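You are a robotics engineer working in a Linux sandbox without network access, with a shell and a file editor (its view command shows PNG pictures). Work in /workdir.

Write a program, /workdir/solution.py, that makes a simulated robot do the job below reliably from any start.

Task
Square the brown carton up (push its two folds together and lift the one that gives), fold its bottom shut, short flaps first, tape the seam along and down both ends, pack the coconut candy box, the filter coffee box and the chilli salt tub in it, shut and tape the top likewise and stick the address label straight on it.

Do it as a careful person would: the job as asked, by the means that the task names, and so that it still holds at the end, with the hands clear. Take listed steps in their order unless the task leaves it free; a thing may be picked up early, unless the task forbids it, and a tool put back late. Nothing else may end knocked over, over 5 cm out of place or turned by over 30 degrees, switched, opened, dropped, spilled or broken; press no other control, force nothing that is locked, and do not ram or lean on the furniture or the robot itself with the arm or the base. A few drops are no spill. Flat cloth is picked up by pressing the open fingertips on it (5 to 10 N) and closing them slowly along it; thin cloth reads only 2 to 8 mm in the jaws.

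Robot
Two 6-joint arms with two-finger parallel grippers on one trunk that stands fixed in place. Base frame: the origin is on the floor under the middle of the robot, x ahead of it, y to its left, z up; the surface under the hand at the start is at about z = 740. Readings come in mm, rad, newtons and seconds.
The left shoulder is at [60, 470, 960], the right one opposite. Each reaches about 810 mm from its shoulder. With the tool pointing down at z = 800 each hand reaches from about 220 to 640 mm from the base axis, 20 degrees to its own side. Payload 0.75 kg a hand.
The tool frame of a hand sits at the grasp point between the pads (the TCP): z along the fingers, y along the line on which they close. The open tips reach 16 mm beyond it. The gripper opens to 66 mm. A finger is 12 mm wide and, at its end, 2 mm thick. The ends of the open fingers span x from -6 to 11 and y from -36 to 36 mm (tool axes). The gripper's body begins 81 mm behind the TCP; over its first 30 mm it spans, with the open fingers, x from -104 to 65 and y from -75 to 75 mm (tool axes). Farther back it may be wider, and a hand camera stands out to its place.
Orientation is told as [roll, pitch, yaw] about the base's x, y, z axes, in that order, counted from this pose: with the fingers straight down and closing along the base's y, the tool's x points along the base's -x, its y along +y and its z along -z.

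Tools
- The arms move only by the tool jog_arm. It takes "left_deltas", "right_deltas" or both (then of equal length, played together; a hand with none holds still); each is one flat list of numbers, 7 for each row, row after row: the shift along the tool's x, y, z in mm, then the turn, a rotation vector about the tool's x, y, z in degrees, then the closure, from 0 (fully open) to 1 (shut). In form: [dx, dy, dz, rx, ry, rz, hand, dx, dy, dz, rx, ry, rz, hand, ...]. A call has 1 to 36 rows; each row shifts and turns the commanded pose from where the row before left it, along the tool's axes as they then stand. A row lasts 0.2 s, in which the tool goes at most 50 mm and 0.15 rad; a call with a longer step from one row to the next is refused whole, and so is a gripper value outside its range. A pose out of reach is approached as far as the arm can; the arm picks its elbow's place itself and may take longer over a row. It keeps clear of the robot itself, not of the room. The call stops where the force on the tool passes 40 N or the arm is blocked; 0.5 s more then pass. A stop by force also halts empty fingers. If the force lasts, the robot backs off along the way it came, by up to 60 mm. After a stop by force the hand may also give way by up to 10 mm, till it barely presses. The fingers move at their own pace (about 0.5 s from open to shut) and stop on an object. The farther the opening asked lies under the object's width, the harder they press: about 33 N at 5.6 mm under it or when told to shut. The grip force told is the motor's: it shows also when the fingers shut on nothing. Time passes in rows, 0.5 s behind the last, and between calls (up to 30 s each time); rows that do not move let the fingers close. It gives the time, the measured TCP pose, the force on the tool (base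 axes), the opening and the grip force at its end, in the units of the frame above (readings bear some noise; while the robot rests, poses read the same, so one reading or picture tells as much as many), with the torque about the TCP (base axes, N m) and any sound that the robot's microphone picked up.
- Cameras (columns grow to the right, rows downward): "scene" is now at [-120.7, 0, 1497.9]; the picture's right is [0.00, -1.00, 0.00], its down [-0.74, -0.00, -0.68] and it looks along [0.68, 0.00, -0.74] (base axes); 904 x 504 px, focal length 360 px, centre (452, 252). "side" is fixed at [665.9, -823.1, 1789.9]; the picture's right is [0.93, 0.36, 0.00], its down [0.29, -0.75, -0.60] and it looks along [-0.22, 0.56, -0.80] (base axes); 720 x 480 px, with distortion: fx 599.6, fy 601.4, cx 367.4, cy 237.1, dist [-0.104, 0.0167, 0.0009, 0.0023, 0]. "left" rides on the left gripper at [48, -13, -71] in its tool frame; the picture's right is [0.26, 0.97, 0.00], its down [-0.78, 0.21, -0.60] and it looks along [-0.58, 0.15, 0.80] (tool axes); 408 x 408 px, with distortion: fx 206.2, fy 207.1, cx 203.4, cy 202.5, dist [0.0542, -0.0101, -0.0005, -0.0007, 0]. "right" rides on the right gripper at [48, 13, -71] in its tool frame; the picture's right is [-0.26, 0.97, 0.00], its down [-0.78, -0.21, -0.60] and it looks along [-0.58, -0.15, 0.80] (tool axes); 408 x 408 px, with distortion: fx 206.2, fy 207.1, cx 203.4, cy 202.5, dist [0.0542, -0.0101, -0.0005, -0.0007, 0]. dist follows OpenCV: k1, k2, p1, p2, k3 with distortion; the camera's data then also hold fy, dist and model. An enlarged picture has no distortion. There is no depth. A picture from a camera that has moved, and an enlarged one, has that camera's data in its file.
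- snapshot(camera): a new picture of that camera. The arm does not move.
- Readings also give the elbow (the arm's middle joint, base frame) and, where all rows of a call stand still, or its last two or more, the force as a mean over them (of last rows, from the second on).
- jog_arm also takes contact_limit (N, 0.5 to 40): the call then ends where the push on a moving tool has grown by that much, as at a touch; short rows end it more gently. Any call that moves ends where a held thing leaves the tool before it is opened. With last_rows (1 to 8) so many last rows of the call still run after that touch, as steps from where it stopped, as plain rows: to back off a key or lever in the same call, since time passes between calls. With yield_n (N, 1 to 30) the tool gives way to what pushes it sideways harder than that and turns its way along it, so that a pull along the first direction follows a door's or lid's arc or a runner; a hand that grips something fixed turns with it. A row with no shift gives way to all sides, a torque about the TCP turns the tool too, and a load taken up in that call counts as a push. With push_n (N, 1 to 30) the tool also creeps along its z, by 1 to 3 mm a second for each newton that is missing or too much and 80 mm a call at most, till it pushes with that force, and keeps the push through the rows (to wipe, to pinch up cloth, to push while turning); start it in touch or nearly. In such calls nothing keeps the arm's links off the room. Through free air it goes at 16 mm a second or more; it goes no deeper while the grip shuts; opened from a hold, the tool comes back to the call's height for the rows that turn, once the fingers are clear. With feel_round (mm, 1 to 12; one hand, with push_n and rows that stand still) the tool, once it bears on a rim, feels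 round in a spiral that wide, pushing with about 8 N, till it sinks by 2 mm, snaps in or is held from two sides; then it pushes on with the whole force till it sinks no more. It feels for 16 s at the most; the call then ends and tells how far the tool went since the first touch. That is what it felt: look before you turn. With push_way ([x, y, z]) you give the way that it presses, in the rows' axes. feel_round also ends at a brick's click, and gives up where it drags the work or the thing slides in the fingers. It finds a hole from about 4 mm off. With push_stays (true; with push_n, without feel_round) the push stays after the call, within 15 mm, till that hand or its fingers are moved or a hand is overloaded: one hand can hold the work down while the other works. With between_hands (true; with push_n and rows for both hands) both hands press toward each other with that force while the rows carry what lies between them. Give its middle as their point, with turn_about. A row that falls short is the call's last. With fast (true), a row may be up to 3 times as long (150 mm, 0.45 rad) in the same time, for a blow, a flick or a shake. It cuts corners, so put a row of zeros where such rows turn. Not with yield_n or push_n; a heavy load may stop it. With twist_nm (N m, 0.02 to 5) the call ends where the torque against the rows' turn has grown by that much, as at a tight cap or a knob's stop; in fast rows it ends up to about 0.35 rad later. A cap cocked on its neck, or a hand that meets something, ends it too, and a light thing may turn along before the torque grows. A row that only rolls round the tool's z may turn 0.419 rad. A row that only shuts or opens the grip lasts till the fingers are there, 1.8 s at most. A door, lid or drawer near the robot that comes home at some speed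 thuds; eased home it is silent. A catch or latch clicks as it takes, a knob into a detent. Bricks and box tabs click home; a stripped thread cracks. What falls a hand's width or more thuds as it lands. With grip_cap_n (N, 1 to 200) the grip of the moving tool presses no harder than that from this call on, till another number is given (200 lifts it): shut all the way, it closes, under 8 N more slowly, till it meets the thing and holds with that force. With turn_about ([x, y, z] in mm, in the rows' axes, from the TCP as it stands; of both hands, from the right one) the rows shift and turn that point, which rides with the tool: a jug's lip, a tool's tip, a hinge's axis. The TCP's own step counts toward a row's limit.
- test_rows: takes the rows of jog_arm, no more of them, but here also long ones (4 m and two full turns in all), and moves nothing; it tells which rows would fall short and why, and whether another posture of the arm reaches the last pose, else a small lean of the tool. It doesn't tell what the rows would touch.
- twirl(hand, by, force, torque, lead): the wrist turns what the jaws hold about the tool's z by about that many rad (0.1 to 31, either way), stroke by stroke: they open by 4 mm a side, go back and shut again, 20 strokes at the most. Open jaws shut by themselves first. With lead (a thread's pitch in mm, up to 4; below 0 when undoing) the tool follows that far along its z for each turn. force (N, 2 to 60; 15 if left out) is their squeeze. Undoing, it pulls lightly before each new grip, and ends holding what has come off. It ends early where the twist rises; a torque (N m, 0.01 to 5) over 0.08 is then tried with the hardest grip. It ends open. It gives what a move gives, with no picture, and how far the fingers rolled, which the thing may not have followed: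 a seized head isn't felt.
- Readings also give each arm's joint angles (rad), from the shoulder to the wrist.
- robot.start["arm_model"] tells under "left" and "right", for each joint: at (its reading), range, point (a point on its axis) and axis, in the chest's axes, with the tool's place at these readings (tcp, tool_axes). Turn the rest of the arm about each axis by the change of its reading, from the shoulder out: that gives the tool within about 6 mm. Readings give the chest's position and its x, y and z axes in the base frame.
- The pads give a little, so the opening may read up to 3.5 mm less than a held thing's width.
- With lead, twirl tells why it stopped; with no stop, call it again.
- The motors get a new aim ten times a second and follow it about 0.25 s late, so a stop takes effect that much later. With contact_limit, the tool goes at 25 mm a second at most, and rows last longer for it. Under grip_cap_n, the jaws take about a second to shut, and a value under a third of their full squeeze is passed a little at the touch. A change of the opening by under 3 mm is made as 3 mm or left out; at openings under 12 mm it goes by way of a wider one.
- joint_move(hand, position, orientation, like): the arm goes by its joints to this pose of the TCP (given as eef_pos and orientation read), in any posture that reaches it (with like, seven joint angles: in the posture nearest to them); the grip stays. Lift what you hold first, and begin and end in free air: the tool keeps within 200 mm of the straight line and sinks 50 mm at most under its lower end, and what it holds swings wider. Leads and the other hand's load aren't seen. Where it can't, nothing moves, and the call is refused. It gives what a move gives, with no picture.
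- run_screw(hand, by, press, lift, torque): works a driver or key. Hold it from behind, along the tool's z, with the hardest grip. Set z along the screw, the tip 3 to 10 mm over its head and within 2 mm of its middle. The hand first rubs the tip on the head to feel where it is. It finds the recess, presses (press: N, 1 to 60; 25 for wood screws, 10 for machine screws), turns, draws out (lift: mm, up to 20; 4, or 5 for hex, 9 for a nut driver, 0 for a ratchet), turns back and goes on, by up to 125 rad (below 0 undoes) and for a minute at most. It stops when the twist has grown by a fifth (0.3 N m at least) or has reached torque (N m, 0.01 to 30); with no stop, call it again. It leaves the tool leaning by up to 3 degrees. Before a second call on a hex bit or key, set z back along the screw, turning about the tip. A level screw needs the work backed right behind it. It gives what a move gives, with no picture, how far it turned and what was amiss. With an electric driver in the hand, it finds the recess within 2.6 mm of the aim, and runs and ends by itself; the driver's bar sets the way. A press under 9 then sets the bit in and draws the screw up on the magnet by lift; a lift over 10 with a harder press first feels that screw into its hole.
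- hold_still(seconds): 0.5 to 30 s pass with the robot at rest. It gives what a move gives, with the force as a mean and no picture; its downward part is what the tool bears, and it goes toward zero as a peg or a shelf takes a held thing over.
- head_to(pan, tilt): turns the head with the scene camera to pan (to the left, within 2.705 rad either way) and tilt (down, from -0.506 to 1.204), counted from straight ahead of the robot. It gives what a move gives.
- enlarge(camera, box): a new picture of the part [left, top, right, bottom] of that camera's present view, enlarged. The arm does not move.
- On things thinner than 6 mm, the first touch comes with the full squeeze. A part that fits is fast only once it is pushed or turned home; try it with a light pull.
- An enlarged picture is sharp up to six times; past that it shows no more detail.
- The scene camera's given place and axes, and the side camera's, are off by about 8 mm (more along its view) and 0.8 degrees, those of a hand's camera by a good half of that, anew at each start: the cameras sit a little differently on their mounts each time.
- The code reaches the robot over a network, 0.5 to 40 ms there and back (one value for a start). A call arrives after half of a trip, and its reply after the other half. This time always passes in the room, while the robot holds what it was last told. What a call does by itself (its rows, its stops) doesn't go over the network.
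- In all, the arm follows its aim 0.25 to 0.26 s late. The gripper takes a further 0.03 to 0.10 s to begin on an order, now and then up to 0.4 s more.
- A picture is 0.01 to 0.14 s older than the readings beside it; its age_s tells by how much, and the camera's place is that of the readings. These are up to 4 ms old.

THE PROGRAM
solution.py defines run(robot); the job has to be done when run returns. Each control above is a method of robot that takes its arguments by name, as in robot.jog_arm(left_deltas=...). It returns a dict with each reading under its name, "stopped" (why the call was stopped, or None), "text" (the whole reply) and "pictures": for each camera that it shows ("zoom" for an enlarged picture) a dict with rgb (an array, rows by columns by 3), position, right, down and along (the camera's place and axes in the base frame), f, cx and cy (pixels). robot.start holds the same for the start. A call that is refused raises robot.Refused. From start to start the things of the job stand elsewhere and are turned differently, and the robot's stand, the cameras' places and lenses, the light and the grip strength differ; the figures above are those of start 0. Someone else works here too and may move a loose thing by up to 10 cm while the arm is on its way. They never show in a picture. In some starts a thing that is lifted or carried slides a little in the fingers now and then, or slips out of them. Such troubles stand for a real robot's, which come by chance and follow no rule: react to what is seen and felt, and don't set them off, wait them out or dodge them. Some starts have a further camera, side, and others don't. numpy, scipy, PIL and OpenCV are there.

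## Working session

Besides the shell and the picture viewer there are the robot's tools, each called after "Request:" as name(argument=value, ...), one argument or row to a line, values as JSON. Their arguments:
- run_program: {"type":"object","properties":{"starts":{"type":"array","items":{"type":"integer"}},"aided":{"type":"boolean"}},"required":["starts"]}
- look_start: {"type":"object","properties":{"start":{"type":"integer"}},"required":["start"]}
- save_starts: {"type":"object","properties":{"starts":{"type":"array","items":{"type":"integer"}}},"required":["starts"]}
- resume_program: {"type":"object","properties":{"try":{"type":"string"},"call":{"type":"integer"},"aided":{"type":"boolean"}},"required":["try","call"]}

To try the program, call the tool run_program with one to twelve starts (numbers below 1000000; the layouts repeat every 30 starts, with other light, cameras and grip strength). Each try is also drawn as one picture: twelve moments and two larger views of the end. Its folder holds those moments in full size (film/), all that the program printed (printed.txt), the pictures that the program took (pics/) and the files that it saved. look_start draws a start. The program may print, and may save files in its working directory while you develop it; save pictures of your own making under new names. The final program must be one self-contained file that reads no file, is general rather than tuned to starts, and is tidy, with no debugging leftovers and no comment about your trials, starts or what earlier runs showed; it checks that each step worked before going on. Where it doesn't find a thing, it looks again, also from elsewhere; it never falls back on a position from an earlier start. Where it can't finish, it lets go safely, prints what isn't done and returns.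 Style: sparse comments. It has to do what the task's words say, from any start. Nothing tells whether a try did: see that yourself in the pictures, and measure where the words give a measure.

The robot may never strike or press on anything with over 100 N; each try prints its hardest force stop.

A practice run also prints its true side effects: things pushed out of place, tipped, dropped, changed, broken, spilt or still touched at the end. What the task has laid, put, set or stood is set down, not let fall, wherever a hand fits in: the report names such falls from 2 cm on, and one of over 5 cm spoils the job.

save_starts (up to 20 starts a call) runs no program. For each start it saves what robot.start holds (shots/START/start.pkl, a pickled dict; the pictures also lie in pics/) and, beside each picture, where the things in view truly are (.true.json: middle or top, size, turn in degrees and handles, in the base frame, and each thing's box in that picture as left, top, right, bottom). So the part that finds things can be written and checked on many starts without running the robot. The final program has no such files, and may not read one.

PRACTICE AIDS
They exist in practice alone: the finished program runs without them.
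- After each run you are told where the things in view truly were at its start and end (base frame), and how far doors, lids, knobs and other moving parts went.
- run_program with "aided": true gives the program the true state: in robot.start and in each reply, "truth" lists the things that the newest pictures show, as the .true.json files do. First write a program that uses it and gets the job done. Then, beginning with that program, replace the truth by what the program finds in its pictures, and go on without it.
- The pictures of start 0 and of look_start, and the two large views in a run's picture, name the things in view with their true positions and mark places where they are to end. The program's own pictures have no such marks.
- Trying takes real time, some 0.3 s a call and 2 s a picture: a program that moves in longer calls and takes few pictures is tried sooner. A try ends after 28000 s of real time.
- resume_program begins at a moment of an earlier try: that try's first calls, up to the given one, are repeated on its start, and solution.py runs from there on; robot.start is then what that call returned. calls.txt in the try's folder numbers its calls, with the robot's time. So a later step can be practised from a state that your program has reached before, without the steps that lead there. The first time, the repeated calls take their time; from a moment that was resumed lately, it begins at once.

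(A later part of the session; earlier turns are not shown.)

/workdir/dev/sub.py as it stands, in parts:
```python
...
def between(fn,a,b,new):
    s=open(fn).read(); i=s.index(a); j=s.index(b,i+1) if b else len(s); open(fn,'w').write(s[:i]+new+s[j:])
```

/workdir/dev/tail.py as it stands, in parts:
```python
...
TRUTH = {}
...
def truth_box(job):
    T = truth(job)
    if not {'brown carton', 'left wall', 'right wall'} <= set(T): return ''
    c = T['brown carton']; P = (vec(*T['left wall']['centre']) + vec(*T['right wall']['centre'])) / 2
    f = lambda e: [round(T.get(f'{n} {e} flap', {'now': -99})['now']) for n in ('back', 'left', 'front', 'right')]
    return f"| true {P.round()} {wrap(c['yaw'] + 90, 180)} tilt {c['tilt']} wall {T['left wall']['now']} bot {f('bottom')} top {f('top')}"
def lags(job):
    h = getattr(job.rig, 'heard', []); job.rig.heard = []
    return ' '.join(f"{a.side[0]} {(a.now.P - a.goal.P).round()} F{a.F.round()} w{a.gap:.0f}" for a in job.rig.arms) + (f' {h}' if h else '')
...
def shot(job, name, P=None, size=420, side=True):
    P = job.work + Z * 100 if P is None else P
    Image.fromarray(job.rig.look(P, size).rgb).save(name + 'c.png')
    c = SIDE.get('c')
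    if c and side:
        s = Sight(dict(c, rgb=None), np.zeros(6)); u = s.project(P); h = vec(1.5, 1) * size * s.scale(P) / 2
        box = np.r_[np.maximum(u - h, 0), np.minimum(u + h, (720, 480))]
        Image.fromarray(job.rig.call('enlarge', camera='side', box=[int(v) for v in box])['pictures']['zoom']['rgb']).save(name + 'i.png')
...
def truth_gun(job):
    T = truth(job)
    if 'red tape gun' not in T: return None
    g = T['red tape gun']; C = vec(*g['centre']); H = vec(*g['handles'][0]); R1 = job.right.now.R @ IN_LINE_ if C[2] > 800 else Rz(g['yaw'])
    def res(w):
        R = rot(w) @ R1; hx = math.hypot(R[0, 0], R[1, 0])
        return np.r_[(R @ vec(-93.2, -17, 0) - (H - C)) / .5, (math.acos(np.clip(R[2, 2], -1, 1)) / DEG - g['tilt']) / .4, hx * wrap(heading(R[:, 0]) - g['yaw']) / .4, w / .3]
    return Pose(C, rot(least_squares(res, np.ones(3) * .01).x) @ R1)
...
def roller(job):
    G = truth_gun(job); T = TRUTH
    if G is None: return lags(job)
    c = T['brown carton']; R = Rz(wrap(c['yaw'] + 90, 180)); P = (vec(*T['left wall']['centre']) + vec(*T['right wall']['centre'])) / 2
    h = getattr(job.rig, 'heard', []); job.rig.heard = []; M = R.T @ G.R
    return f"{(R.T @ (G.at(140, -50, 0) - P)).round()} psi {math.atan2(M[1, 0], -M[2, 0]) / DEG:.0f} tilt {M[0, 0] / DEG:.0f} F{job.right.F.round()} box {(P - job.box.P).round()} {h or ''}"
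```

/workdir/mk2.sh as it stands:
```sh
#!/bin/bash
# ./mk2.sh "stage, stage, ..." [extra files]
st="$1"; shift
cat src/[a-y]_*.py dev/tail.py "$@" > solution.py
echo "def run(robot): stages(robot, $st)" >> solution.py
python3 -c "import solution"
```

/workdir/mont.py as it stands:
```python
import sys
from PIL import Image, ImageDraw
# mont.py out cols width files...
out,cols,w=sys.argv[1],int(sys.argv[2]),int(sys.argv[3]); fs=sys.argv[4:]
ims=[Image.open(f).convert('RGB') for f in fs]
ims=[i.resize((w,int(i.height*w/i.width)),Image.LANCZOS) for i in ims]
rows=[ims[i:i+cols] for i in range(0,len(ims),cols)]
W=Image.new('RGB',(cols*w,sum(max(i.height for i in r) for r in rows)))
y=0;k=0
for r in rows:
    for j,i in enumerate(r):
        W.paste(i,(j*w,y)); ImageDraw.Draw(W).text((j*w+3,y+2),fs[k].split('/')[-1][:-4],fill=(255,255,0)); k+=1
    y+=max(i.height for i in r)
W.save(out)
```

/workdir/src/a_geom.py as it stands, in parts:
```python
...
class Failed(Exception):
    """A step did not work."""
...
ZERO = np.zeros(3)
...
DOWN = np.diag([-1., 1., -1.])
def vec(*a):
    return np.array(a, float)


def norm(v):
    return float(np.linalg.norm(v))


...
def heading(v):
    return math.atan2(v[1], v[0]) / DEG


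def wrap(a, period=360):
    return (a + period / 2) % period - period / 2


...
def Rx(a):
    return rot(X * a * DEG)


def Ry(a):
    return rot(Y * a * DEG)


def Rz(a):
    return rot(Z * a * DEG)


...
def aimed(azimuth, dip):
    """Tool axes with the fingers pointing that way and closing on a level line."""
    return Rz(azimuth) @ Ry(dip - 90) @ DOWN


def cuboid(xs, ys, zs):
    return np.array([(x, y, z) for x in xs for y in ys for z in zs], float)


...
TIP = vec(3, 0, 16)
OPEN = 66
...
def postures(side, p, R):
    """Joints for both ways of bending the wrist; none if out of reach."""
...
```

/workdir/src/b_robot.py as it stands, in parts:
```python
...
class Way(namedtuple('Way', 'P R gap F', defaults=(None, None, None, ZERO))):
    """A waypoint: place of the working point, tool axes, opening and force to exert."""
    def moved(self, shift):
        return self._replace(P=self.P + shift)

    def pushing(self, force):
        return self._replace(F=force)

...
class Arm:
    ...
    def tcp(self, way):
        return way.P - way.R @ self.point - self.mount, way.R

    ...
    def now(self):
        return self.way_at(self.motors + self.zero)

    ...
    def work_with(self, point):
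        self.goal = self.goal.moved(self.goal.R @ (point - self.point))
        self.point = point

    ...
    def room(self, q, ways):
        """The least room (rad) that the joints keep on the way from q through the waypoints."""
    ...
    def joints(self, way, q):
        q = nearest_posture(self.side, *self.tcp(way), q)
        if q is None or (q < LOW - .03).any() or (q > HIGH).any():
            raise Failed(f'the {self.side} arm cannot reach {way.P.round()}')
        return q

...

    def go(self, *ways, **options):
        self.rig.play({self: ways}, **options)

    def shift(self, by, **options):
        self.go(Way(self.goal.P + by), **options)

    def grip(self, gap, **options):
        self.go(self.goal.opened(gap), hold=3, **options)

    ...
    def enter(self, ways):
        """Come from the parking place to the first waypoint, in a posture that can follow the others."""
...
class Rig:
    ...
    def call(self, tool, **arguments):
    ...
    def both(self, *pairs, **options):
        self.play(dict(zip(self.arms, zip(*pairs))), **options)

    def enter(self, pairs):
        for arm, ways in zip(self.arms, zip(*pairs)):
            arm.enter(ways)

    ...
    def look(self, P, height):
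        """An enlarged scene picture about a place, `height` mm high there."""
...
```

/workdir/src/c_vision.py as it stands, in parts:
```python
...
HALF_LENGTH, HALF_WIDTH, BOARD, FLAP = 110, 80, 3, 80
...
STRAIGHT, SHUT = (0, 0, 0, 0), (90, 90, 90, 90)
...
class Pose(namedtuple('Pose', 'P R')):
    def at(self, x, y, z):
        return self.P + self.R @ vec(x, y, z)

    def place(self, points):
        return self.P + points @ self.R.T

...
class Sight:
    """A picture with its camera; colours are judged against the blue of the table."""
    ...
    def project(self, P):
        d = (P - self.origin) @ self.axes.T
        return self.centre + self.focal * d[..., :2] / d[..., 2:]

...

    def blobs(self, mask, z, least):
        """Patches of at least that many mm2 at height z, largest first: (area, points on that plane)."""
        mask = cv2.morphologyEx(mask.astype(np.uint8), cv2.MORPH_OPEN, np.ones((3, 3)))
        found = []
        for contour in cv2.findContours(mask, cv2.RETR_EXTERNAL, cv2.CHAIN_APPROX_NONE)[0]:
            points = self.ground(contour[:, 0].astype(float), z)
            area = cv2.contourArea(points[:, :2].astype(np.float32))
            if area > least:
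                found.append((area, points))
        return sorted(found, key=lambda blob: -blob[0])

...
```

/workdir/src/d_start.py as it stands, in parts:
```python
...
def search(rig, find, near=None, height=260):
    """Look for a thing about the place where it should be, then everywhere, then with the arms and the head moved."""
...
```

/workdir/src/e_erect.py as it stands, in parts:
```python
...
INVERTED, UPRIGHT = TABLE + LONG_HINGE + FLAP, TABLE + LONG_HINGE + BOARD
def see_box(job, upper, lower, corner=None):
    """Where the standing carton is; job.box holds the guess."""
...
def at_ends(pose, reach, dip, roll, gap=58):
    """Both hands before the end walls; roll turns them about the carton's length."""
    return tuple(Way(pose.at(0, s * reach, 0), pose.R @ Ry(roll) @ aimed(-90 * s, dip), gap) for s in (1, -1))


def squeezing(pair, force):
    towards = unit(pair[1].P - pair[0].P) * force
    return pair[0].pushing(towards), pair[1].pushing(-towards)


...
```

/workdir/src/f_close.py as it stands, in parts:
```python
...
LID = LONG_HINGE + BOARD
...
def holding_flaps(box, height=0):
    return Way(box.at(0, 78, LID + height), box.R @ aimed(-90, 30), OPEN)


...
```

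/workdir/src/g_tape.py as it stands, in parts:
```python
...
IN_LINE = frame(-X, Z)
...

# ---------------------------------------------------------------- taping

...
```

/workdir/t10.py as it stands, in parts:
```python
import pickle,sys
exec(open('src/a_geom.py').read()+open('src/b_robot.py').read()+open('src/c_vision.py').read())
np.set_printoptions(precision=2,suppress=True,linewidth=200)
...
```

View /workdir/v/a.png

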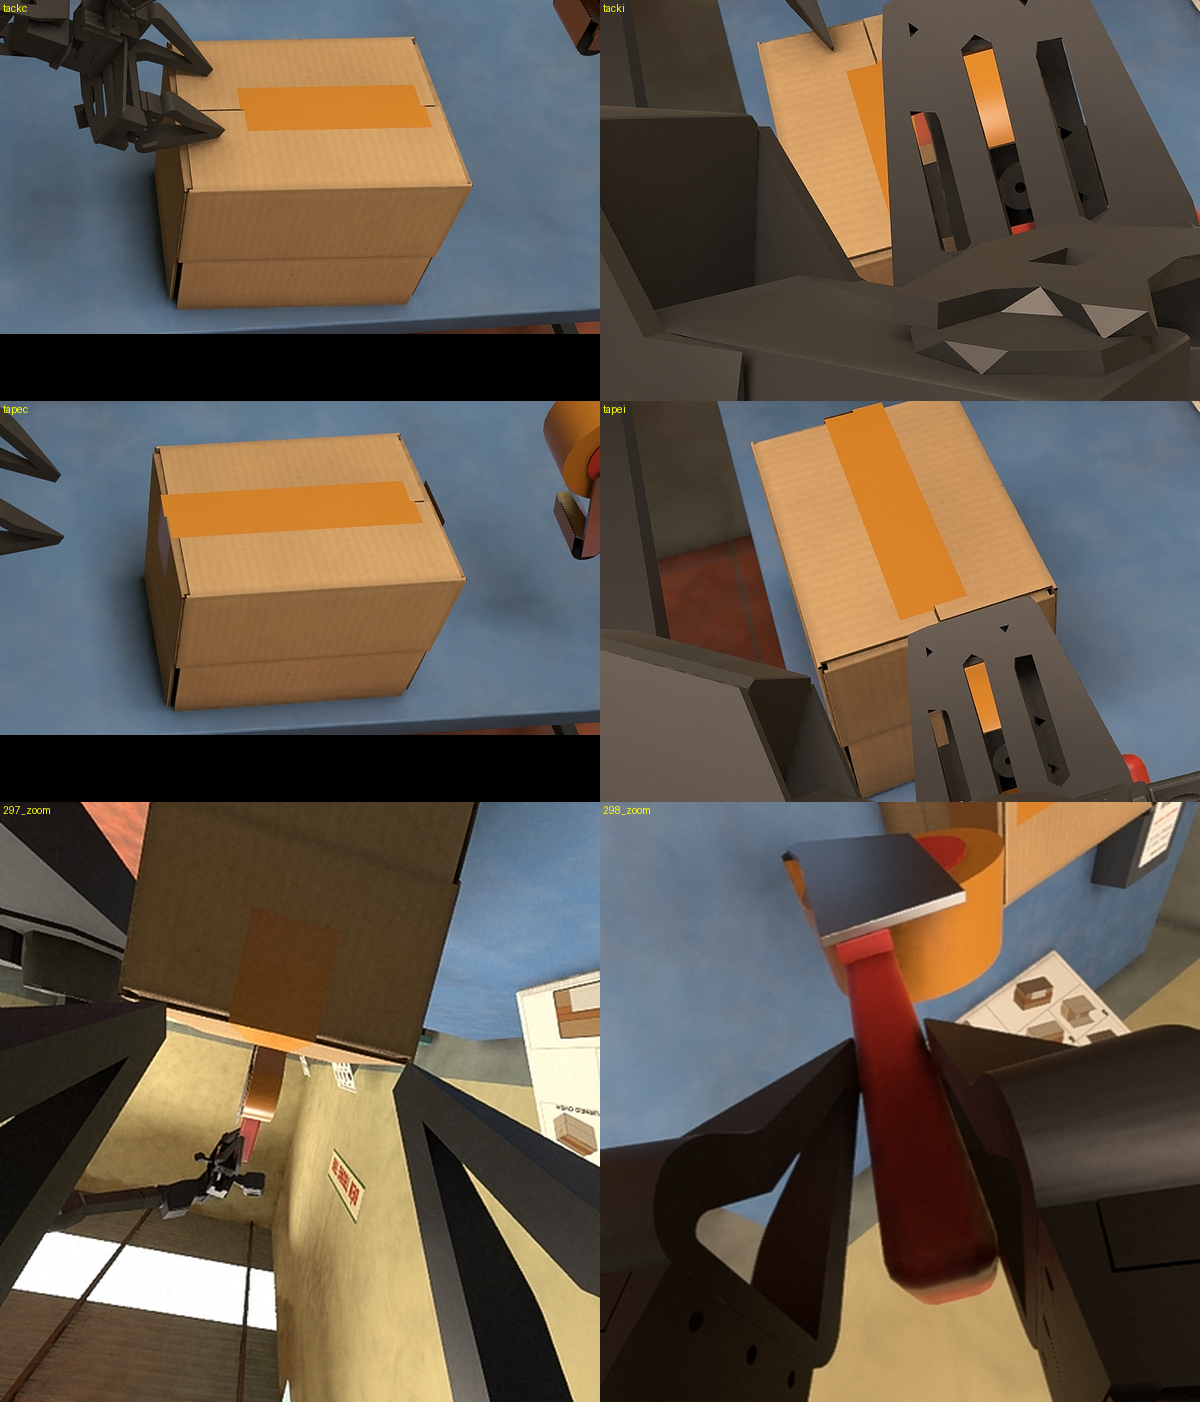

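```bash
cd /workdir; python3 - <<'E'
from dev.sub import *
sub('src/b_robot.py',"    def go(self, *ways, **options):\n",'''    def look(self):
        """A picture of the hand's camera, placed by the calibrated joints."""
        sight = Sight(self.rig.call('enlarge', camera=self.side, box=[0, 0, 408, 408])['pictures']['zoom'], np.zeros(6))
        (p, R), now = self.told, self.now
        turn = now.R @ R.T
        sight.origin, sight.axes = now.P - now.R @ self.point + turn @ (sight.origin - p), sight.axes @ turn.T
        return sight

    def go(self, *ways, **options):
''')
sub('src/c_vision.py',"    def blobs(self",'''    def tint(self, points):
        """The median hue about these points, whatever the light's strength."""
        u = self.project(points).astype(np.float32)[None]
        logs = np.log(cv2.remap(self.rgb, u[..., 0], u[..., 1], cv2.INTER_LINEAR)[0] + 4.)
        return np.median(logs[:, ::2] - logs[:, 1:2], 0)

    def blobs(self''')
f='src/g_tape.py'
between(f,"# ---------------------------------------------------------------- taping",None,'''def put_gun_back(job):
    """Stand the gun on its nose and let it down about that."""
    right, home = job.right, job.gun_home
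    tilt = heading(job.gun.R[::-2, 0])
    right.work_with(ZERO)

    def way(pitch, lean, up=0):
        P = home.at(150, -17, -29) + home.R @ Ry(pitch) @ vec(-235, 0, 29)
        return Way(P + Z * up, home.R @ Ry(-lean) @ DOWN, 0)

    right.go(way(70, tilt + 20, 70), way(70, tilt + 20, 20), turn=.1)
    right.load = Z * 60, Z * 3
    right.go(way(68, tilt + 20), way(50, 28), way(30, 20), way(15, 15), way(0, 15, -1), step=14)
    right.load = ZERO, ZERO
    print('laid', lags(job), truth_gun(job).P)  # DEV
    right.grip(50)
    right.shift(Z * 130, step=25)
    right.work_with(TIP)
    gun = search(job.rig, find_gun, home.P)
    print('back', gun.P - home.P, gun.yaw - home.yaw)  # DEV
    if norm(gun.P - home.P) > 35 or abs(wrap(gun.yaw - home.yaw)) > 20:
        raise Failed('the tape gun is not back in its place')


# ---------------------------------------------------------------- taping

END = HALF_LENGTH + BOARD
ON_TOP, ON_END, DOWN_END = LID + 12.5, END + 12.5, LID - 66


def rolling(job, y, z, slant, force=ZERO):
    """The roller at that place over the seam, with the gun slanting to the right."""
    box = job.box
    return Way(box.at(0, y, z), box.R @ Rx(slant) @ DOWN @ IN_LINE @ job.gun.R.T, 0, box.R @ force)


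def bare_spots(sight, box, spots):
    """Those of the spots (y, z) on the seam's line that look no different from the card beside them."""
    def tint(y, z, xs):
        return sight.tint(box.place(cuboid(xs, (y,), (z,))))

    print([round(norm(tint(*spot, range(-9, 10, 2)) - tint(*spot, [*range(-62, -40, 2), *range(42, 64, 2)])), 2) for spot in spots])  # DEV
    return [spot for spot in spots
            if norm(tint(*spot, range(-9, 10, 2)) - tint(*spot, [*range(-62, -40, 2), *range(42, 64, 2)])) < .15]


def tack(job):
    """A first piece of tape keeps the long flaps down."""
    right, down = job.right, -Z * 8
    right.go(rolling(job, -240, ON_TOP + 10, 30), rolling(job, -130, ON_TOP + 40, 40), rolling(job, 20, ON_TOP + 22, 40), turn=.1)
    right.go(rolling(job, 20, ON_TOP, 40), rolling(job, 20, ON_TOP, 40, down), rolling(job, -50, ON_TOP, 40, down), step=10)
    right.go(rolling(job, -50, ON_TOP + 20, 40), rolling(job, -220, ON_TOP + 50, 40))
    if len(bare_spots(job.rig.look(job.box.at(0, 0, LID), 260), job.box, [(y, LID) for y in range(-45, 20, 10)])) > 2:
        raise Failed('the tape has not taken')


def holding_aside(box, height=0):
    return Way(box.at(-54, 30, LID + height), box.R @ aimed(-42, 35), 0)


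def run_tape(job, press=12):
    """Up the left end, along the seam and down the right end, where the blade cuts."""
    rig, left, right, box = job.rig, job.left, job.right, job.box
    hold, down = holding_aside(box).pushing(-Z * 20), -Z * 8
    over = [holding_flaps(box, 30), Way(box.at(-40, 60, LID + 25), box.R @ aimed(-66, 44), 0), holding_aside(box, 25)]
    left.go(holding_flaps(box, 10), *over)
    left.go(holding_aside(box), hold, step=10)
    right.go(*[rolling(job, *s) for s in ((-110, ON_TOP + 45, 38), (ON_END + 22, ON_TOP + 25, 25), (ON_END + 18, LID - 20, 12),
                                          (ON_END + 12, DOWN_END, 3))], turn=.1)
    path = [rolling(job, *s) for s in (
        (ON_END, DOWN_END, 3), (ON_END, DOWN_END, 3, -Y * press), (ON_END, LID + 4, 8, -Y * press), (ON_END + 5, LID + 8, 12),
        (ON_END, ON_TOP + 12, 20), (END - 6, ON_TOP + 10, 25), (END - 6, ON_TOP, 25, down), (0, ON_TOP, 40, down),
        (-END - 6, ON_TOP, 52, down), (-ON_END - 12, ON_TOP - 4, 58), (-ON_END - 10, LID + 5, 64), (-ON_END, LID + 5, 64, Y * press),
        (-ON_END, DOWN_END, 64, Y * press), (-ON_END - 4, DOWN_END, 64), (-ON_END - 4, DOWN_END, 42))]
    for way in path:  # DEV
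        rig.both((hold.pushing(hold.F - way.F * vec(.7, .7, 0)), way), step=10, turn=.08)  # DEV
        print((box.R.T @ (way.P - box.P)).round()[1:], roller(job))  # DEV
    #rig.both(*[(hold.pushing(hold.F - way.F * vec(.7, .7, 0)), way) for way in path], step=10, turn=.08)
    right.go(rolling(job, -ON_END - 120, DOWN_END + 30, 30))
    print(roller(job))  # DEV
    left.go(*over[::-1], holding_flaps(box, 20).moved(Y * 130))


def check_tape(job):
    rig, box = job.rig, job.box
    views = at_ends(Pose(box.at(0, 0, LID + 10), box.R), END + 80, 32, 0, OPEN)
    job.right.enter([views[1]])
    rig.both(views)
    box = see_box(job, SHUT, STRAIGHT if box.P[2] > UPRIGHT else SHUT, 90)
    bare = bare_spots(rig.look(box.at(0, 0, LID), 260), box, [(y, LID) for y in range(-104, 105, 13)])
    for arm in rig.arms:
        bare += bare_spots(arm.look(), box, [(END * arm.outward[1], LID - depth) for depth in (12, 23, 34, 45)])
    return bare


def turn_over(job):
    rig, start = job.rig, job.box
    end = vec(*job.work[:2], UPRIGHT)

    def held(u, reach=112, up=0):
        P = start.P + (end - start.P) * u * vec(1, 1, 0)
        return at_ends(Pose(vec(*P[:2], P[2] + up), Rz(start.yaw * (1 - u))), reach, 62 * u - 27, 180 - 180 * u)

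    carry = [held(0, up=25)] + [held(u, up=50) for u in np.linspace(0, 1, 13)[1:-1]] + [held(1, up=10)]
    drop = UPRIGHT - INVERTED
    rig.enter([held(0, 190, 70), held(0, 140)] + carry + [held(1, up=drop), held(1, 170, drop + 50)])
    rig.both(held(0, 150, 10), held(0, 130))
    rig.both(held(0), squeezing(held(0), 16), step=10, hold=1)
    print('squeeze', lags(job), truth_box(job))  # DEV
    rig.both(*[squeezing(pair, 16) for pair in carry], step=20, turn=.1)
    print('rolled', lags(job), truth_box(job))  # DEV
    rig.both(squeezing(held(1, up=drop - 5), 16), step=12, hold=1)
    print('down', lags(job), truth_box(job))  # DEV
    rig.both(held(1, up=drop - 3), held(1, 125, drop), step=8)
    rig.both(held(1, 190, drop + 60))
    job.box = Pose(end, np.eye(3))
    see_box(job, STRAIGHT, SHUT, 90)
''')
E
./mk2.sh "bearings, make_room, crack, square, stand, shut1, shut2, take_gun, tack, run_tape, put_gun_back, check_tape, turn_over"
cat > t11.py <<'E'
from dev.fake import *
for x in (365,405):
  for d0,d1 in ((-27,35),(-30,42),(-15,25),(-20,30)):
    def held(u, reach=112, up=0):
        return at_ends(Pose(vec(x,-232,INVERTED+up), np.eye(3)), reach, d0+(d1-d0)*u, 180 - 180 * u)
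    carry = [held(0, up=25)] + [held(u, up=50) for u in np.linspace(0, 1, 13)[1:-1]] + [held(1, up=10)]
    drop = UPRIGHT - INVERTED
    ps=[held(0, 190, 70), held(0, 140)] + carry + [held(1, up=drop), held(1, 170, drop + 50)]
    print(x,d0,d1,[[round(a.room(q,w),2) for q in postures(a.side,*a.tcp(w[0]))] for a,w in zip((L,Rr),zip(*ps))])
    if d0==-27:
        for a,w in zip((L,Rr),zip(*ps)): rep(a,w)
E
python3 t11.py
```

```text
365 -27 35 [[np.float64(0.31), np.float64(-1.98)], [np.float64(0.36), np.float64(-2.78)]]
 | room 0.31 lo [-0.9 0.5 1.2 -2.4 0.5 -1.3] hi [-0.8 0.9 1.7 -1.1 1 1.9] | room -1.98 lo [-0.9 0.5 1.2 0.8 -1 1.9] hi [-0.8 0.9 1.7 2 -0.5 5]
 | room 0.36 lo [-0.4 0.2 2 0.9 1.1 -2.7] hi [-0.2 0.5 2.3 1.4 1.7 0.7] | room -2.78 lo [-0.4 0.2 2 -2.2 -1.7 -5.8] hi [-0.2 0.5 2.3 -1.8 -1.1 -2.4]
365 -30 42 [[np.float64(0.31), np.float64(-1.63)], [np.float64(0.45), np.float64(-2.67)]]
365 -15 25 [[np.float64(0.28), np.float64(-2.37)], [np.float64(0.24), np.float64(-2.9)]]
365 -20 30 [[np.float64(0.3), np.float64(-2.19)], [np.float64(0.3), np.float64(-2.84)]]
405 -27 35 [[np.float64(0.24), np.float64(-1.86)], [np.float64(0.45), np.float64(-2.68)]]
 | room 0.24 lo [-0.9 0.6 1 -2.2 0.6 -1.4] hi [-0.7 1 1.5 -1.1 1 1.8] | room -1.86 lo [-0.9 0.6 1 0.9 -1 1.7] hi [-0.7 1 1.5 2.1 -0.6 4.9]
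 | room 0.45 lo [-0.4 0.3 1.9 1 1.1 -2.6] hi [-0.1 0.6 2.2 1.4 1.8 0.8] | room -2.68 lo [-0.4 0.3 1.9 -2.2 -1.8 -5.7] hi [-0.1 0.6 2.2 -1.7 -1.1 -2.4]
405 -30 42 [[np.float64(0.23), np.float64(-1.56)], [np.float64(0.43), np.float64(-2.58)]]
405 -15 25 [[np.float64(0.21), np.float64(-2.24)], [np.float64(0.35), np.float64(-2.8)]]
405 -20 30 [[np.float64(0.23), np.float64(-2.06)], [np.float64(0.4), np.float64(-2.74)]]
```

Request:
resume_program(
  try="runs/059_start16",
  call=214,
  aided=true,
)

```text
start 16: the program ran to its end; ended at 372 s after 78 calls; force stops 1, the hardest at 42 N; side effects: parcel right is still touched; parcel left is still touched; picture: runs/060_start16/film.png
truly, at the start (base frame, mm): brown carton middle [450.0, -120.0, 742.0], turned -90.0 degrees; coconut candy box middle [414.0, 209.0, 757.0], turned 0.0 degrees; brown carton inside top [405.0, -120.0, 823.0], turned -90.0 degrees; filter coffee box middle [431.0, 281.0, 760.0], turned 179.0 degrees; chilli salt tub middle [314.0, 302.0, 763.0], turned 32.0 degrees; address label middle [555.0, 160.0, 815.0], turned -90.0 degrees; brown carton left bottom flap middle [363.0, -90.0, 748.0], turned to 0.0 degrees (shut 90.0, open 0.0); brown carton front bottom flap middle [359.0, -120.0, 742.0], turned to 0.0 degrees (shut 90.0, open 0.0); brown carton left wall middle [450.0, -90.0, 748.0], turned to 2.0 degrees (shut 90.0, open 0.0); brown carton back bottom flap middle [359.0, -280.0, 751.0], turned to 0.0 degrees (shut 90.0, open 0.0); brown carton left top flap middle [537.0, -90.0, 748.0], turned to 0.0 degrees (shut 90.0, open 0.0); brown carton back wall middle [450.0, -280.0, 751.0], turned to 178.0 degrees (shut 90.0, open 0.0); brown carton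 right bottom flap middle [363.0, -310.0, 745.0], turned to -0.0 degrees (shut 90.0, open 0.0); brown carton front top flap middle [541.0, -120.0, 742.0], turned to 0.0 degrees (shut 90.0, open 0.0); label feeder middle [581.0, 160.0, 777.0], turned -90.0 degrees; brown carton right wall middle [450.0, -310.0, 745.0], turned to 2.0 degrees (shut 90.0, open 0.0)
truly, at the end (base frame, mm): brown carton middle [340.0, -235.0, 872.0], turned -88.0 degrees; coconut candy box middle [414.0, 209.0, 757.0], turned 0.0 degrees; brown carton inside top [421.0, -232.0, 916.0], turned -88.0 degrees; filter coffee box middle [431.0, 281.0, 760.0], turned 179.0 degrees; chilli salt tub middle [314.0, 302.0, 763.0], turned 32.0 degrees; address label middle [555.0, 160.0, 815.0], turned -90.0 degrees; brown carton right wall middle [426.0, -342.0, 872.0], turned to 91.0 degrees (shut 90.0, open 0.0); brown carton left bottom flap middle [420.0, -159.0, 918.0], turned to 90.0 degrees (shut 90.0, open 0.0); brown carton left wall middle [418.0, -119.0, 871.0], turned to 91.0 degrees (shut 90.0, open 0.0); brown carton right bottom flap middle [423.0, -302.0, 917.0], turned to 91.5 degrees (shut 90.0, open 0.0); brown carton right top flap middle [425.0, -342.0, 784.0], turned to 0.1 degrees (shut 90.0, open 0.0); brown carton front bottom flap middle [380.0, -233.0, 922.0], turned to 90.3 degrees (shut 90.0, open 0.0); brown carton back bottom flap middle [463.0, -227.0, 922.0], turned to 90.3 degrees (shut 90.0, open 0.0); brown carton left top flap middle [418.0, -119.0, 784.0], turned to -0.1 degrees (shut 90.0, open 0.0); brown carton front top flap middle [337.0, -235.0, 780.0], turned to -3.5 degrees (shut 90.0, open 0.0); brown carton back wall middle [503.0, -226.0, 872.0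], turned to 89.0 degrees (shut 90.0, open 0.0)
truly, parts that move: brown carton left bottom flap turns from 90 (shut) to 0 (open) degrees: 0 at the start, 0 to 105.9 on the way, 90 at the end; brown carton front bottom flap turns from 90 (shut) to 0 (open) degrees: 0 at the start, 0 to 90.3 on the way, 90.3 at the end; brown carton left wall turns from 90 (shut) to 0 (open) degrees: 2 at the start, 2 to 92.2 on the way, 91 at the end; brown carton back bottom flap turns from 90 (shut) to 0 (open) degrees: 0 at the start, 0 to 90.5 on the way, 90.3 at the end; brown carton left top flap turns from 90 (shut) to 0 (open) degrees: 0 at the start, -0.1 to 0 on the way, -0.1 at the end; brown carton back wall turns from 90 (shut) to 0 (open) degrees: 178 at the start, 87.8 to 178 on the way, 89 at the end; brown carton right bottom flap turns from 90 (shut) to 0 (open) degrees: -0 at the start, -0 to 154.3 on the way, 91.5 at the end; brown carton front top flap turns from 90 (shut) to 0 (open) degrees: 0 at the start, -3.7 to 1.2 on the way, -3.5 at the end
[0.66, 0.64, 0.63, 0.62, 0.63, 0.63, 0.63]
MARK tack 219 t 278
[126 -12] [1 130 -14] psi 4 tilt 0 F[11 16 3] box [-4 5 0] ['rip, rip', 'snap']
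[126 -12] [8 127 -18] psi 8 tilt 0 F[8 19 1] box [-4 5 0] 
[126 58] [13 122 57] psi 12 tilt 1 F[4 12 1] box [-4 5 0] ['rip, rip']
[130 62] [4 137 58] psi 13 tilt -0 F[10 13 7] box [-4 5 0] 
[126 78] [2 134 76] psi 21 tilt -1 F[10 10 6] box [-4 5 0] 
[107 76] [4 115 76] psi 26 tilt -0 F[9 7 4] box [-4 5 0] 
[107 66] [-3 118 63] psi 27 tilt -1 F[6 7 4] box [-4 5 0] 
[0 66] [3 11 65] psi 43 tilt -1 F[7 1 3] box [-6 5 0] ['rip, rip, rip']
[-119 66] [5 -122 58] psi 51 tilt -1 F[-6 6 -6] box [-6 5 0] ['snap, rip, rip']
[-138 62] [7 -133 62] psi 58 tilt -1 F[-6 6 -6] box [-6 5 0] 
[-136 59] [7 -130 59] psi 64 tilt -1 F[1 0 0] box [-6 5 0] 
[-126 59] [-8 -96 74] psi 67 tilt -5 F[6 -8 -6] box [-6 5 0] 
[-126 -12] [-4 -67 66] psi 80 tilt -4 F[0 -4 13] box [-6 5 0] ['snap, rip']
[-130 -12] [10 -83 67] psi 81 tilt -1 F[-5 6 9] box [-4 5 0] ['rip']
[-130 -12] [21 -56 67] psi 62 tilt 2 F[-3 -2 10] box [-2 5 0] 
[14 -258 8] psi 26 tilt 1 F[-5 6 -9] box [-4 5 0] ['snap']
MARK run_tape 256 t 325
laid l [0 2 0] F[6 -6 -2] w66 r [2 -1 2] F[2 -1 2] w22 [483 -536 771]
back [12.22 0.5987 0] -1.25
MARK put_gun_back 263 t 337
box [365.5 -228 -2.8] 0.99 | true [364 -225 871] -2.0 tilt 90 wall 91.0 bot [90, 90, 90, 92] top [2, 0, -1, 0]
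[0.72, 0.67, 0.67, 0.67, 0.66, 0.65, 0.63, 0.64, 0.62, 0.63, 0.64, 0.64, 0.64, 0.64, 0.64, 0.63, 0.68]
[0.43, 0.35, 0.33, 0.26]
[0.04, 0.01, 0.01, 0.01]
MARK check_tape 274 t 345
squeeze l [4 4 -4] F[-9 33 3] w58 r [-2 -3 -3] F[3 -22 -4] w58 | true [364 -224 871] -4.0 tilt 90 wall 91.0 bot [90, 90, 90, 92] top [1, 0, -1, 0]
rolled l [16 -1 41] F[5 15 15] w58 r [-1 -2 1] F[6 -22 -2] w58 | true [414 -230 871] -1.0 tilt 90 wall 91.0 bot [90, 90, 90, 92] top [1, 0, -2, 0]
STOP 289 stopped in row 3 (left hand): the force on the tool passed its limit at 42 N (the readings are from after the stop); the commanded
FAILED turn_over stopped in row 3 (left hand): the force on the tool passed its limit at 42 N (the readings are from after the stop); the commanded pose is now the measured one l [0 0 0] F[2 -2 0] w58 r [0 0 0] F[3 -1 -6] w58 | true [422 -230 871] 2.0 tilt 90 wall 91.0 bot [90, 90, 90, 92] top [1, 0, -4, 0] ['turn_over:1296', 'both:353', 'play:350']
```

```bash
cd /workdir; ls runs/060_start16/film; tail -18 runs/060_start16/calls.txt | tr '\n' ';'; f=($(ls runs/060_start16/film/*)); python3 mont.py v/a.png 2 700 ${f[@]: -3} runs/060_start16/failc.png
```

```text
00_167s.png
01_197s.png
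02_237s.png
03_266s.png
04_291s.png
05_296s.png
06_303s.png
07_310s.png
08_315s.png
09_319s.png
10_361s.png
11_372s.png
275 346.7 s joint_move;276 349.6 s joint_move;277 351.2 s joint_move;278 351.9 s jog_arm;279 353.1 s joint_move;280 356.1 s joint_move;281 357.4 s joint_move;282 358.1 s jog_arm;283 359.4 s jog_arm;284 361.4 s jog_arm;285 361.4 s snapshot;286 369.2 s jog_arm;287 370.3 s jog_arm;288 370.3 s snapshot;289 371.4 s jog_arm;290 371.4 s snapshot;291 371.5 s enlarge;292 371.9 s enlarge;
```

View /workdir/v/a.png

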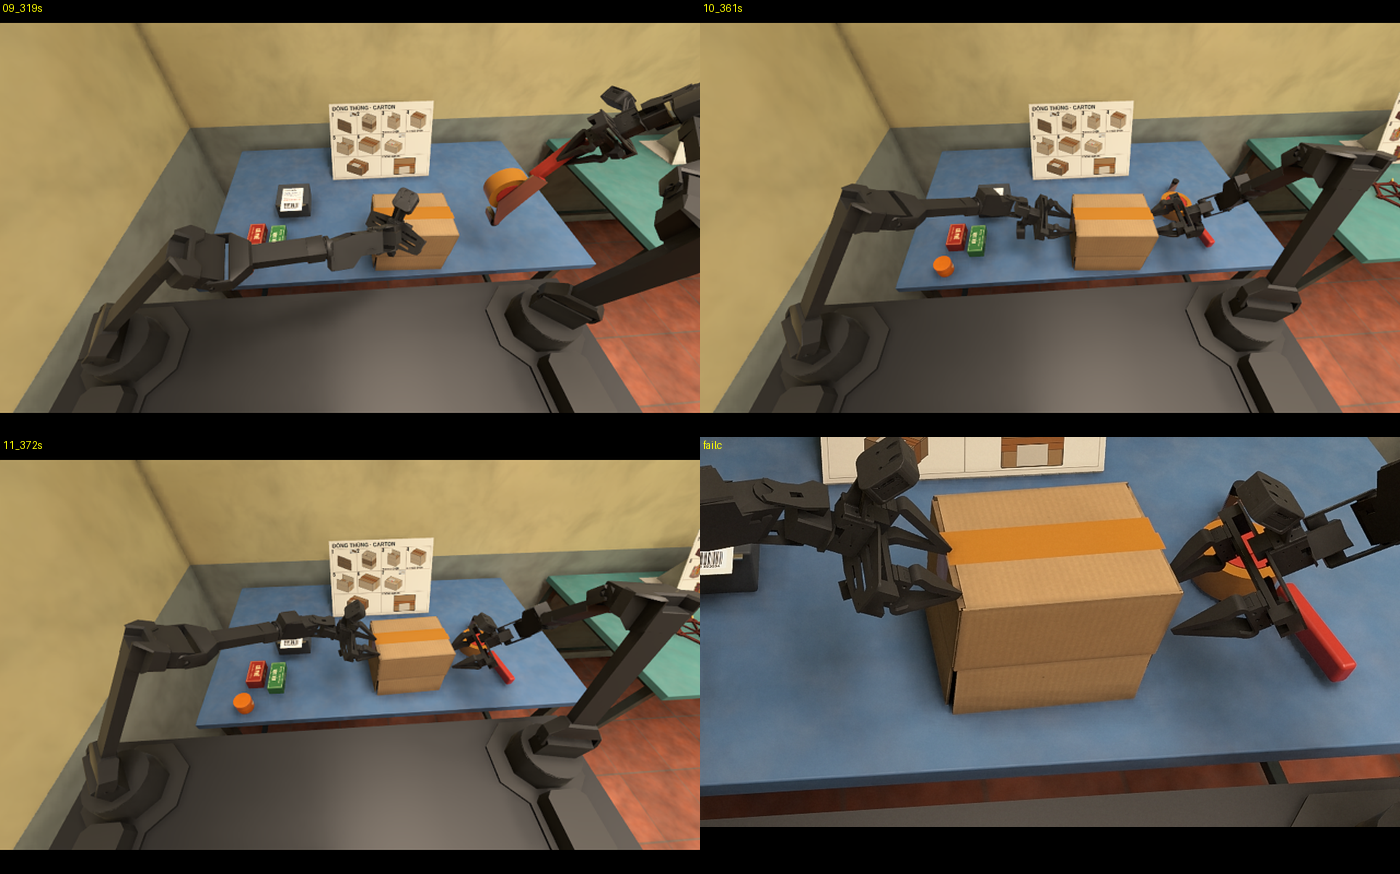

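```bash
cd /workdir; python3 - <<'E'
from dev.sub import *
f='src/g_tape.py'
sub(f,"(-ON_END - 12, ON_TOP - 4, 58), (-ON_END - 10, LID + 5, 64), (-ON_END, LID + 5, 64, Y * press),","(-ON_END - 14, ON_TOP - 4, 58), (-ON_END - 12, LID - 12, 64), (-ON_END, LID - 12, 64, Y * press),")
sub(f,"])) < .15]","])) < .12]")
sub(f,"    rig.both(*[squeezing(pair, 16) for pair in carry], step=20, turn=.1)\n","""    for i, pair in enumerate(carry):
        rig.both(squeezing(pair, 16), step=20, turn=.1); print(i, lags(job), truth_box(job)[:34], TRUTH['left top flap']['centre'])
        if i in (0, 2, 4, 6): shot(job, f'r{i}')
""")
E
./mk2.sh "bearings, make_room, crack, square, stand, shut1, shut2, take_gun, tack, run_tape, put_gun_back, check_tape, turn_over"
```

```text
(no output)
```

Request:
resume_program(
  try="runs/060_start16",
  call=274,
  aided=true,
)

```text
start 16: the program ran to its end; ended at 383 s after 50 calls; force stops 1, the hardest at 40 N; side effects: parcel right is still touched; parcel is still touched; picture: runs/061_start16/film.png
truly, at the start (base frame, mm): brown carton middle [450.0, -120.0, 742.0], turned -90.0 degrees; coconut candy box middle [414.0, 209.0, 757.0], turned 0.0 degrees; brown carton inside top [405.0, -120.0, 823.0], turned -90.0 degrees; filter coffee box middle [431.0, 281.0, 760.0], turned 179.0 degrees; chilli salt tub middle [314.0, 302.0, 763.0], turned 32.0 degrees; address label middle [555.0, 160.0, 815.0], turned -90.0 degrees; brown carton left bottom flap middle [363.0, -90.0, 748.0], turned to 0.0 degrees (shut 90.0, open 0.0); brown carton front bottom flap middle [359.0, -120.0, 742.0], turned to 0.0 degrees (shut 90.0, open 0.0); brown carton left wall middle [450.0, -90.0, 748.0], turned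 to 2.0 degrees (shut 90.0, open 0.0); brown carton back bottom flap middle [359.0, -280.0, 751.0], turned to 0.0 degrees (shut 90.0, open 0.0); brown carton left top flap middle [537.0, -90.0, 748.0], turned to 0.0 degrees (shut 90.0, open 0.0); brown carton back wall middle [450.0, -280.0, 751.0], turned to 178.0 degrees (shut 90.0, open 0.0); brown carton right bottom flap middle [363.0, -310.0, 745.0], turned to -0.0 degrees (shut 90.0, open 0.0); brown carton front top flap middle [541.0, -120.0, 742.0], turned to 0.0 degrees (shut 90.0, open 0.0); label feeder middle [581.0, 160.0, 777.0], turned -90.0 degrees; brown carton right wall middle [450.0, -310.0, 745.0], turned to 2.0 degrees (shut 90.0, open 0.0)
truly, at the end (base frame, mm): brown carton middle [386.0, -205.0, 869.0], turned -101.0 degrees; coconut candy box middle [414.0, 209.0, 757.0], turned 0.0 degrees; brown carton inside top [466.0, -221.0, 915.0], turned -101.0 degrees; filter coffee box middle [431.0, 281.0, 760.0], turned 179.0 degrees; chilli salt tub middle [314.0, 302.0, 763.0], turned 32.0 degrees; address label middle [555.0, 160.0, 815.0], turned -90.0 degrees; brown carton right wall middle [445.0, -330.0, 870.0], turned to 91.1 degrees (shut 90.0, open 0.0); brown carton right top flap middle [446.0, -329.0, 783.0], turned to 1.2 degrees (shut 90.0, open 0.0); brown carton front bottom flap middle [425.0, -213.0, 920.0], turned to 90.3 degrees (shut 90.0, open 0.0); brown carton left bottom flap middle [481.0, -150.0, 917.0], turned to 90.0 degrees (shut 90.0, open 0.0); brown carton right bottom flap middle [451.0, -289.0, 916.0], turned to 91.7 degrees (shut 90.0, open 0.0); brown carton left wall middle [489.0, -110.0, 870.0], turned to 91.1 degrees (shut 90.0, open 0.0); brown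 carton front top flap middle [377.0, -204.0, 779.0], turned to -15.0 degrees (shut 90.0, open 0.0); brown carton back bottom flap middle [507.0, -226.0, 921.0], turned to 90.2 degrees (shut 90.0, open 0.0); brown carton back wall middle [547.0, -234.0, 871.0], turned to 88.9 degrees (shut 90.0, open 0.0); brown carton back top flap middle [548.0, -234.0, 780.0], turned to 0.8 degrees (shut 90.0, open 0.0)
truly, parts that move: brown carton left bottom flap turns from 90 (shut) to 0 (open) degrees: 0 at the start, 0 to 90 on the way, 90 at the end; brown carton front bottom flap turns from 90 (shut) to 0 (open) degrees: 0 at the start, 0 to 90.3 on the way, 90.3 at the end; brown carton left wall turns from 90 (shut) to 0 (open) degrees: 2 at the start, 2 to 91.1 on the way, 91.1 at the end; brown carton back bottom flap turns from 90 (shut) to 0 (open) degrees: 0 at the start, 0 to 90.3 on the way, 90.2 at the end; brown carton left top flap turns from 90 (shut) to 0 (open) degrees: 0 at the start, -0.3 to 0 on the way, -0.3 at the end; brown carton back wall turns from 90 (shut) to 0 (open) degrees: 178 at the start, 88.9 to 178 on the way, 88.9 at the end; brown carton right bottom flap turns from 90 (shut) to 0 (open) degrees: -0 at the start, -0 to 92.3 on the way, 91.7 at the end; brown carton front top flap turns from 90 (shut) to 0 (open) degrees: 0 at the start, -20.8 to 0 on the way, -15 at the end
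squeeze l [4 4 -4] F[-9 34 3] w58 r [-1 -3 -2] F[2 -21 0] w58 | true [363 -224 872] -4.0 tilt 90 wall 91.0 bot [90, 90, 90, 92] top [2, 0, -1, 0]
0 l [4 5 -8] F[-1 22 -7] w58 r [-3 -3 -1] F[-1 -20 -6] w58 | true [363 -224 873] -4.0 tilt 90 [370.0, -114.0, 784.0]
1 l [3 0 10] F[8 -3 0] w58 r [-3 3 2] F[4 -7 -2] w58 | true [366 -221 871] -6.0 tilt 90 [378.0, -110.0, 784.0]
2 l [-37 -23 31] F[1 5 12] w58 r [-9 16 3] F[3 -2 6] w57 | true [372 -204 871] 2.0 tilt 90  [367.0, -92.0, 784.0]
3 l [-35 -23 41] F[-3 12 19] w57 r [-7 13 3] F[-3 -4 7] w57 | true [382 -208 871] 2.0 tilt 90  [378.0, -96.0, 784.0]
4 l [-34 -23 44] F[-9 17 20] w56 r [-4 11 2] F[-2 -4 6] w57 | true [394 -212 869] 0.0 tilt 89  [394.0, -100.0, 782.0]
5 l [-36 -23 44] F[-10 18 21] w56 r [-5 9 2] F[-6 -6 8] w57 | true [403 -218 869] -1.0 tilt 89 [407.0, -106.0, 782.0]
6 l [-34 -22 42] F[-12 18 20] w55 r [-2 7 1] F[-7 -8 6] w57 | true [416 -220 869] -2.0 tilt 89 [421.0, -108.0, 782.0]
7 l [-35 -22 37] F[-11 16 17] w55 r [-1 6 -1] F[-6 -9 4] w58 | true [426 -222 869] -2.0 tilt 89 [432.0, -110.0, 782.0]
8 l [-32 -21 29] F[-6 11 11] w56 r [1 7 0] F[1 -9 -5] w58 | true [439 -224 872] -4.0 tilt 89 [449.0, -114.0, 782.0]
9 l [-25 -19 21] F[-1 4 0] w57 r [-4 15 1] F[-1 -5 -6] w58 | true [448 -220 876] -9.0 tilt 90 [465.0, -112.0, 783.0]
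10 l [-34 -22 8] F[3 -2 -5] w58 r [-6 21 3] F[8 -2 -4] w58 | true [451 -212 871] -11.0 tilt 9 [465.0, -112.0, 783.0]
11 l [-34 -22 8] F[9 -10 -4] w58 r [-8 22 4] F[8 -2 -3] w58 | true [452 -212 871] -11.0 tilt 9 [465.0, -112.0, 783.0]
12 l [-28 -23 24] F[6 -7 3] w58 r [-9 22 5] F[6 -1 -2] w58 | true [452 -212 871] -11.0 tilt 9 [465.0, -112.0, 783.0]
rolled l [-28 -23 24] F[6 -7 3] w58 r [-9 22 5] F[6 -1 -2] w58 | true [452 -212 871] -11.0 tilt 90 wall 91.1 bot [90, 90, 90, 92] top [2, 0, -9, 1]
STOP 321 stopped in row 7 (left hand): the force on the tool passed its limit at 40 N (the readings are from after the stop); the commanded
FAILED turn_over stopped in row 7 (left hand): the force on the tool passed its limit at 40 N (the readings are from after the stop); the commanded pose is now the measured one l [0 0 0] F[2 -3 0] w58 r [0 0 0] F[2 -1 -5] w58 | true [467 -220 870] -11.0 tilt 89 wall 91.1 bot [90, 90, 90, 92] top [2, 0, -15, 1] ['turn_over:1298', 'both:353', 'play:350']
```

```bash
cd /workdir; python3 mont.py v/a.png 2 700 runs/061_start16/r0c.png runs/061_start16/r0i.png runs/061_start16/r2c.png runs/061_start16/r2i.png
```

```text
(no output)
```

View /workdir/v/a.png

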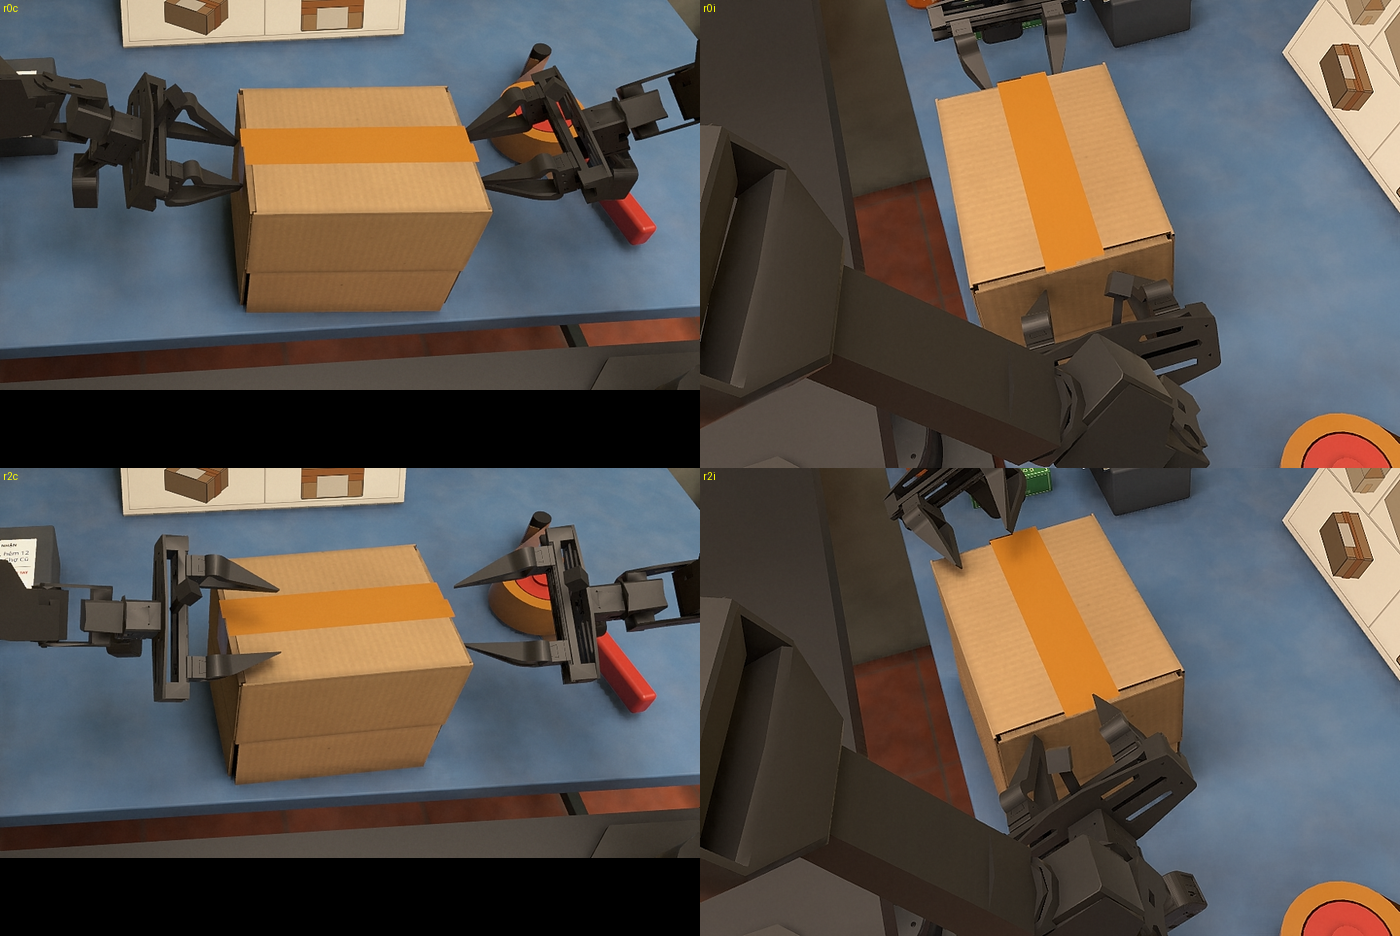

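```bash
cd /workdir; cat > dev/x1.py <<'E'
def probe(job):
    rig, start = job.rig, job.box
    for roll, dip in ((0, 5), (0, 27), (180, -5), (180, -27)):
        def held(reach=112, up=0): return at_ends(Pose(start.P + Z * up, start.R), reach, dip, roll)
        if abs(dip) == 5: rig.enter([held(190, 70), held(140), held()])
        rig.both(held(150, 10), held(130))
        rig.both(held(), squeezing(held(), 16), step=10, hold=1)
        print(roll, dip, lags(job), truth_box(job)[:34])
        for up in (10, 25):
            rig.both(squeezing(held(up=up), 16), step=10, hold=1)
            print('   ', up, lags(job), truth_box(job)[:34])
        rig.both(squeezing(held(up=0), 16), held(), held(130), held(150, 10), step=10)
E
./mk2.sh "bearings, make_room, crack, square, stand, shut1, shut2, take_gun, tack, run_tape, put_gun_back, check_tape, probe" dev/x1.py
```

```text
(no output)
```

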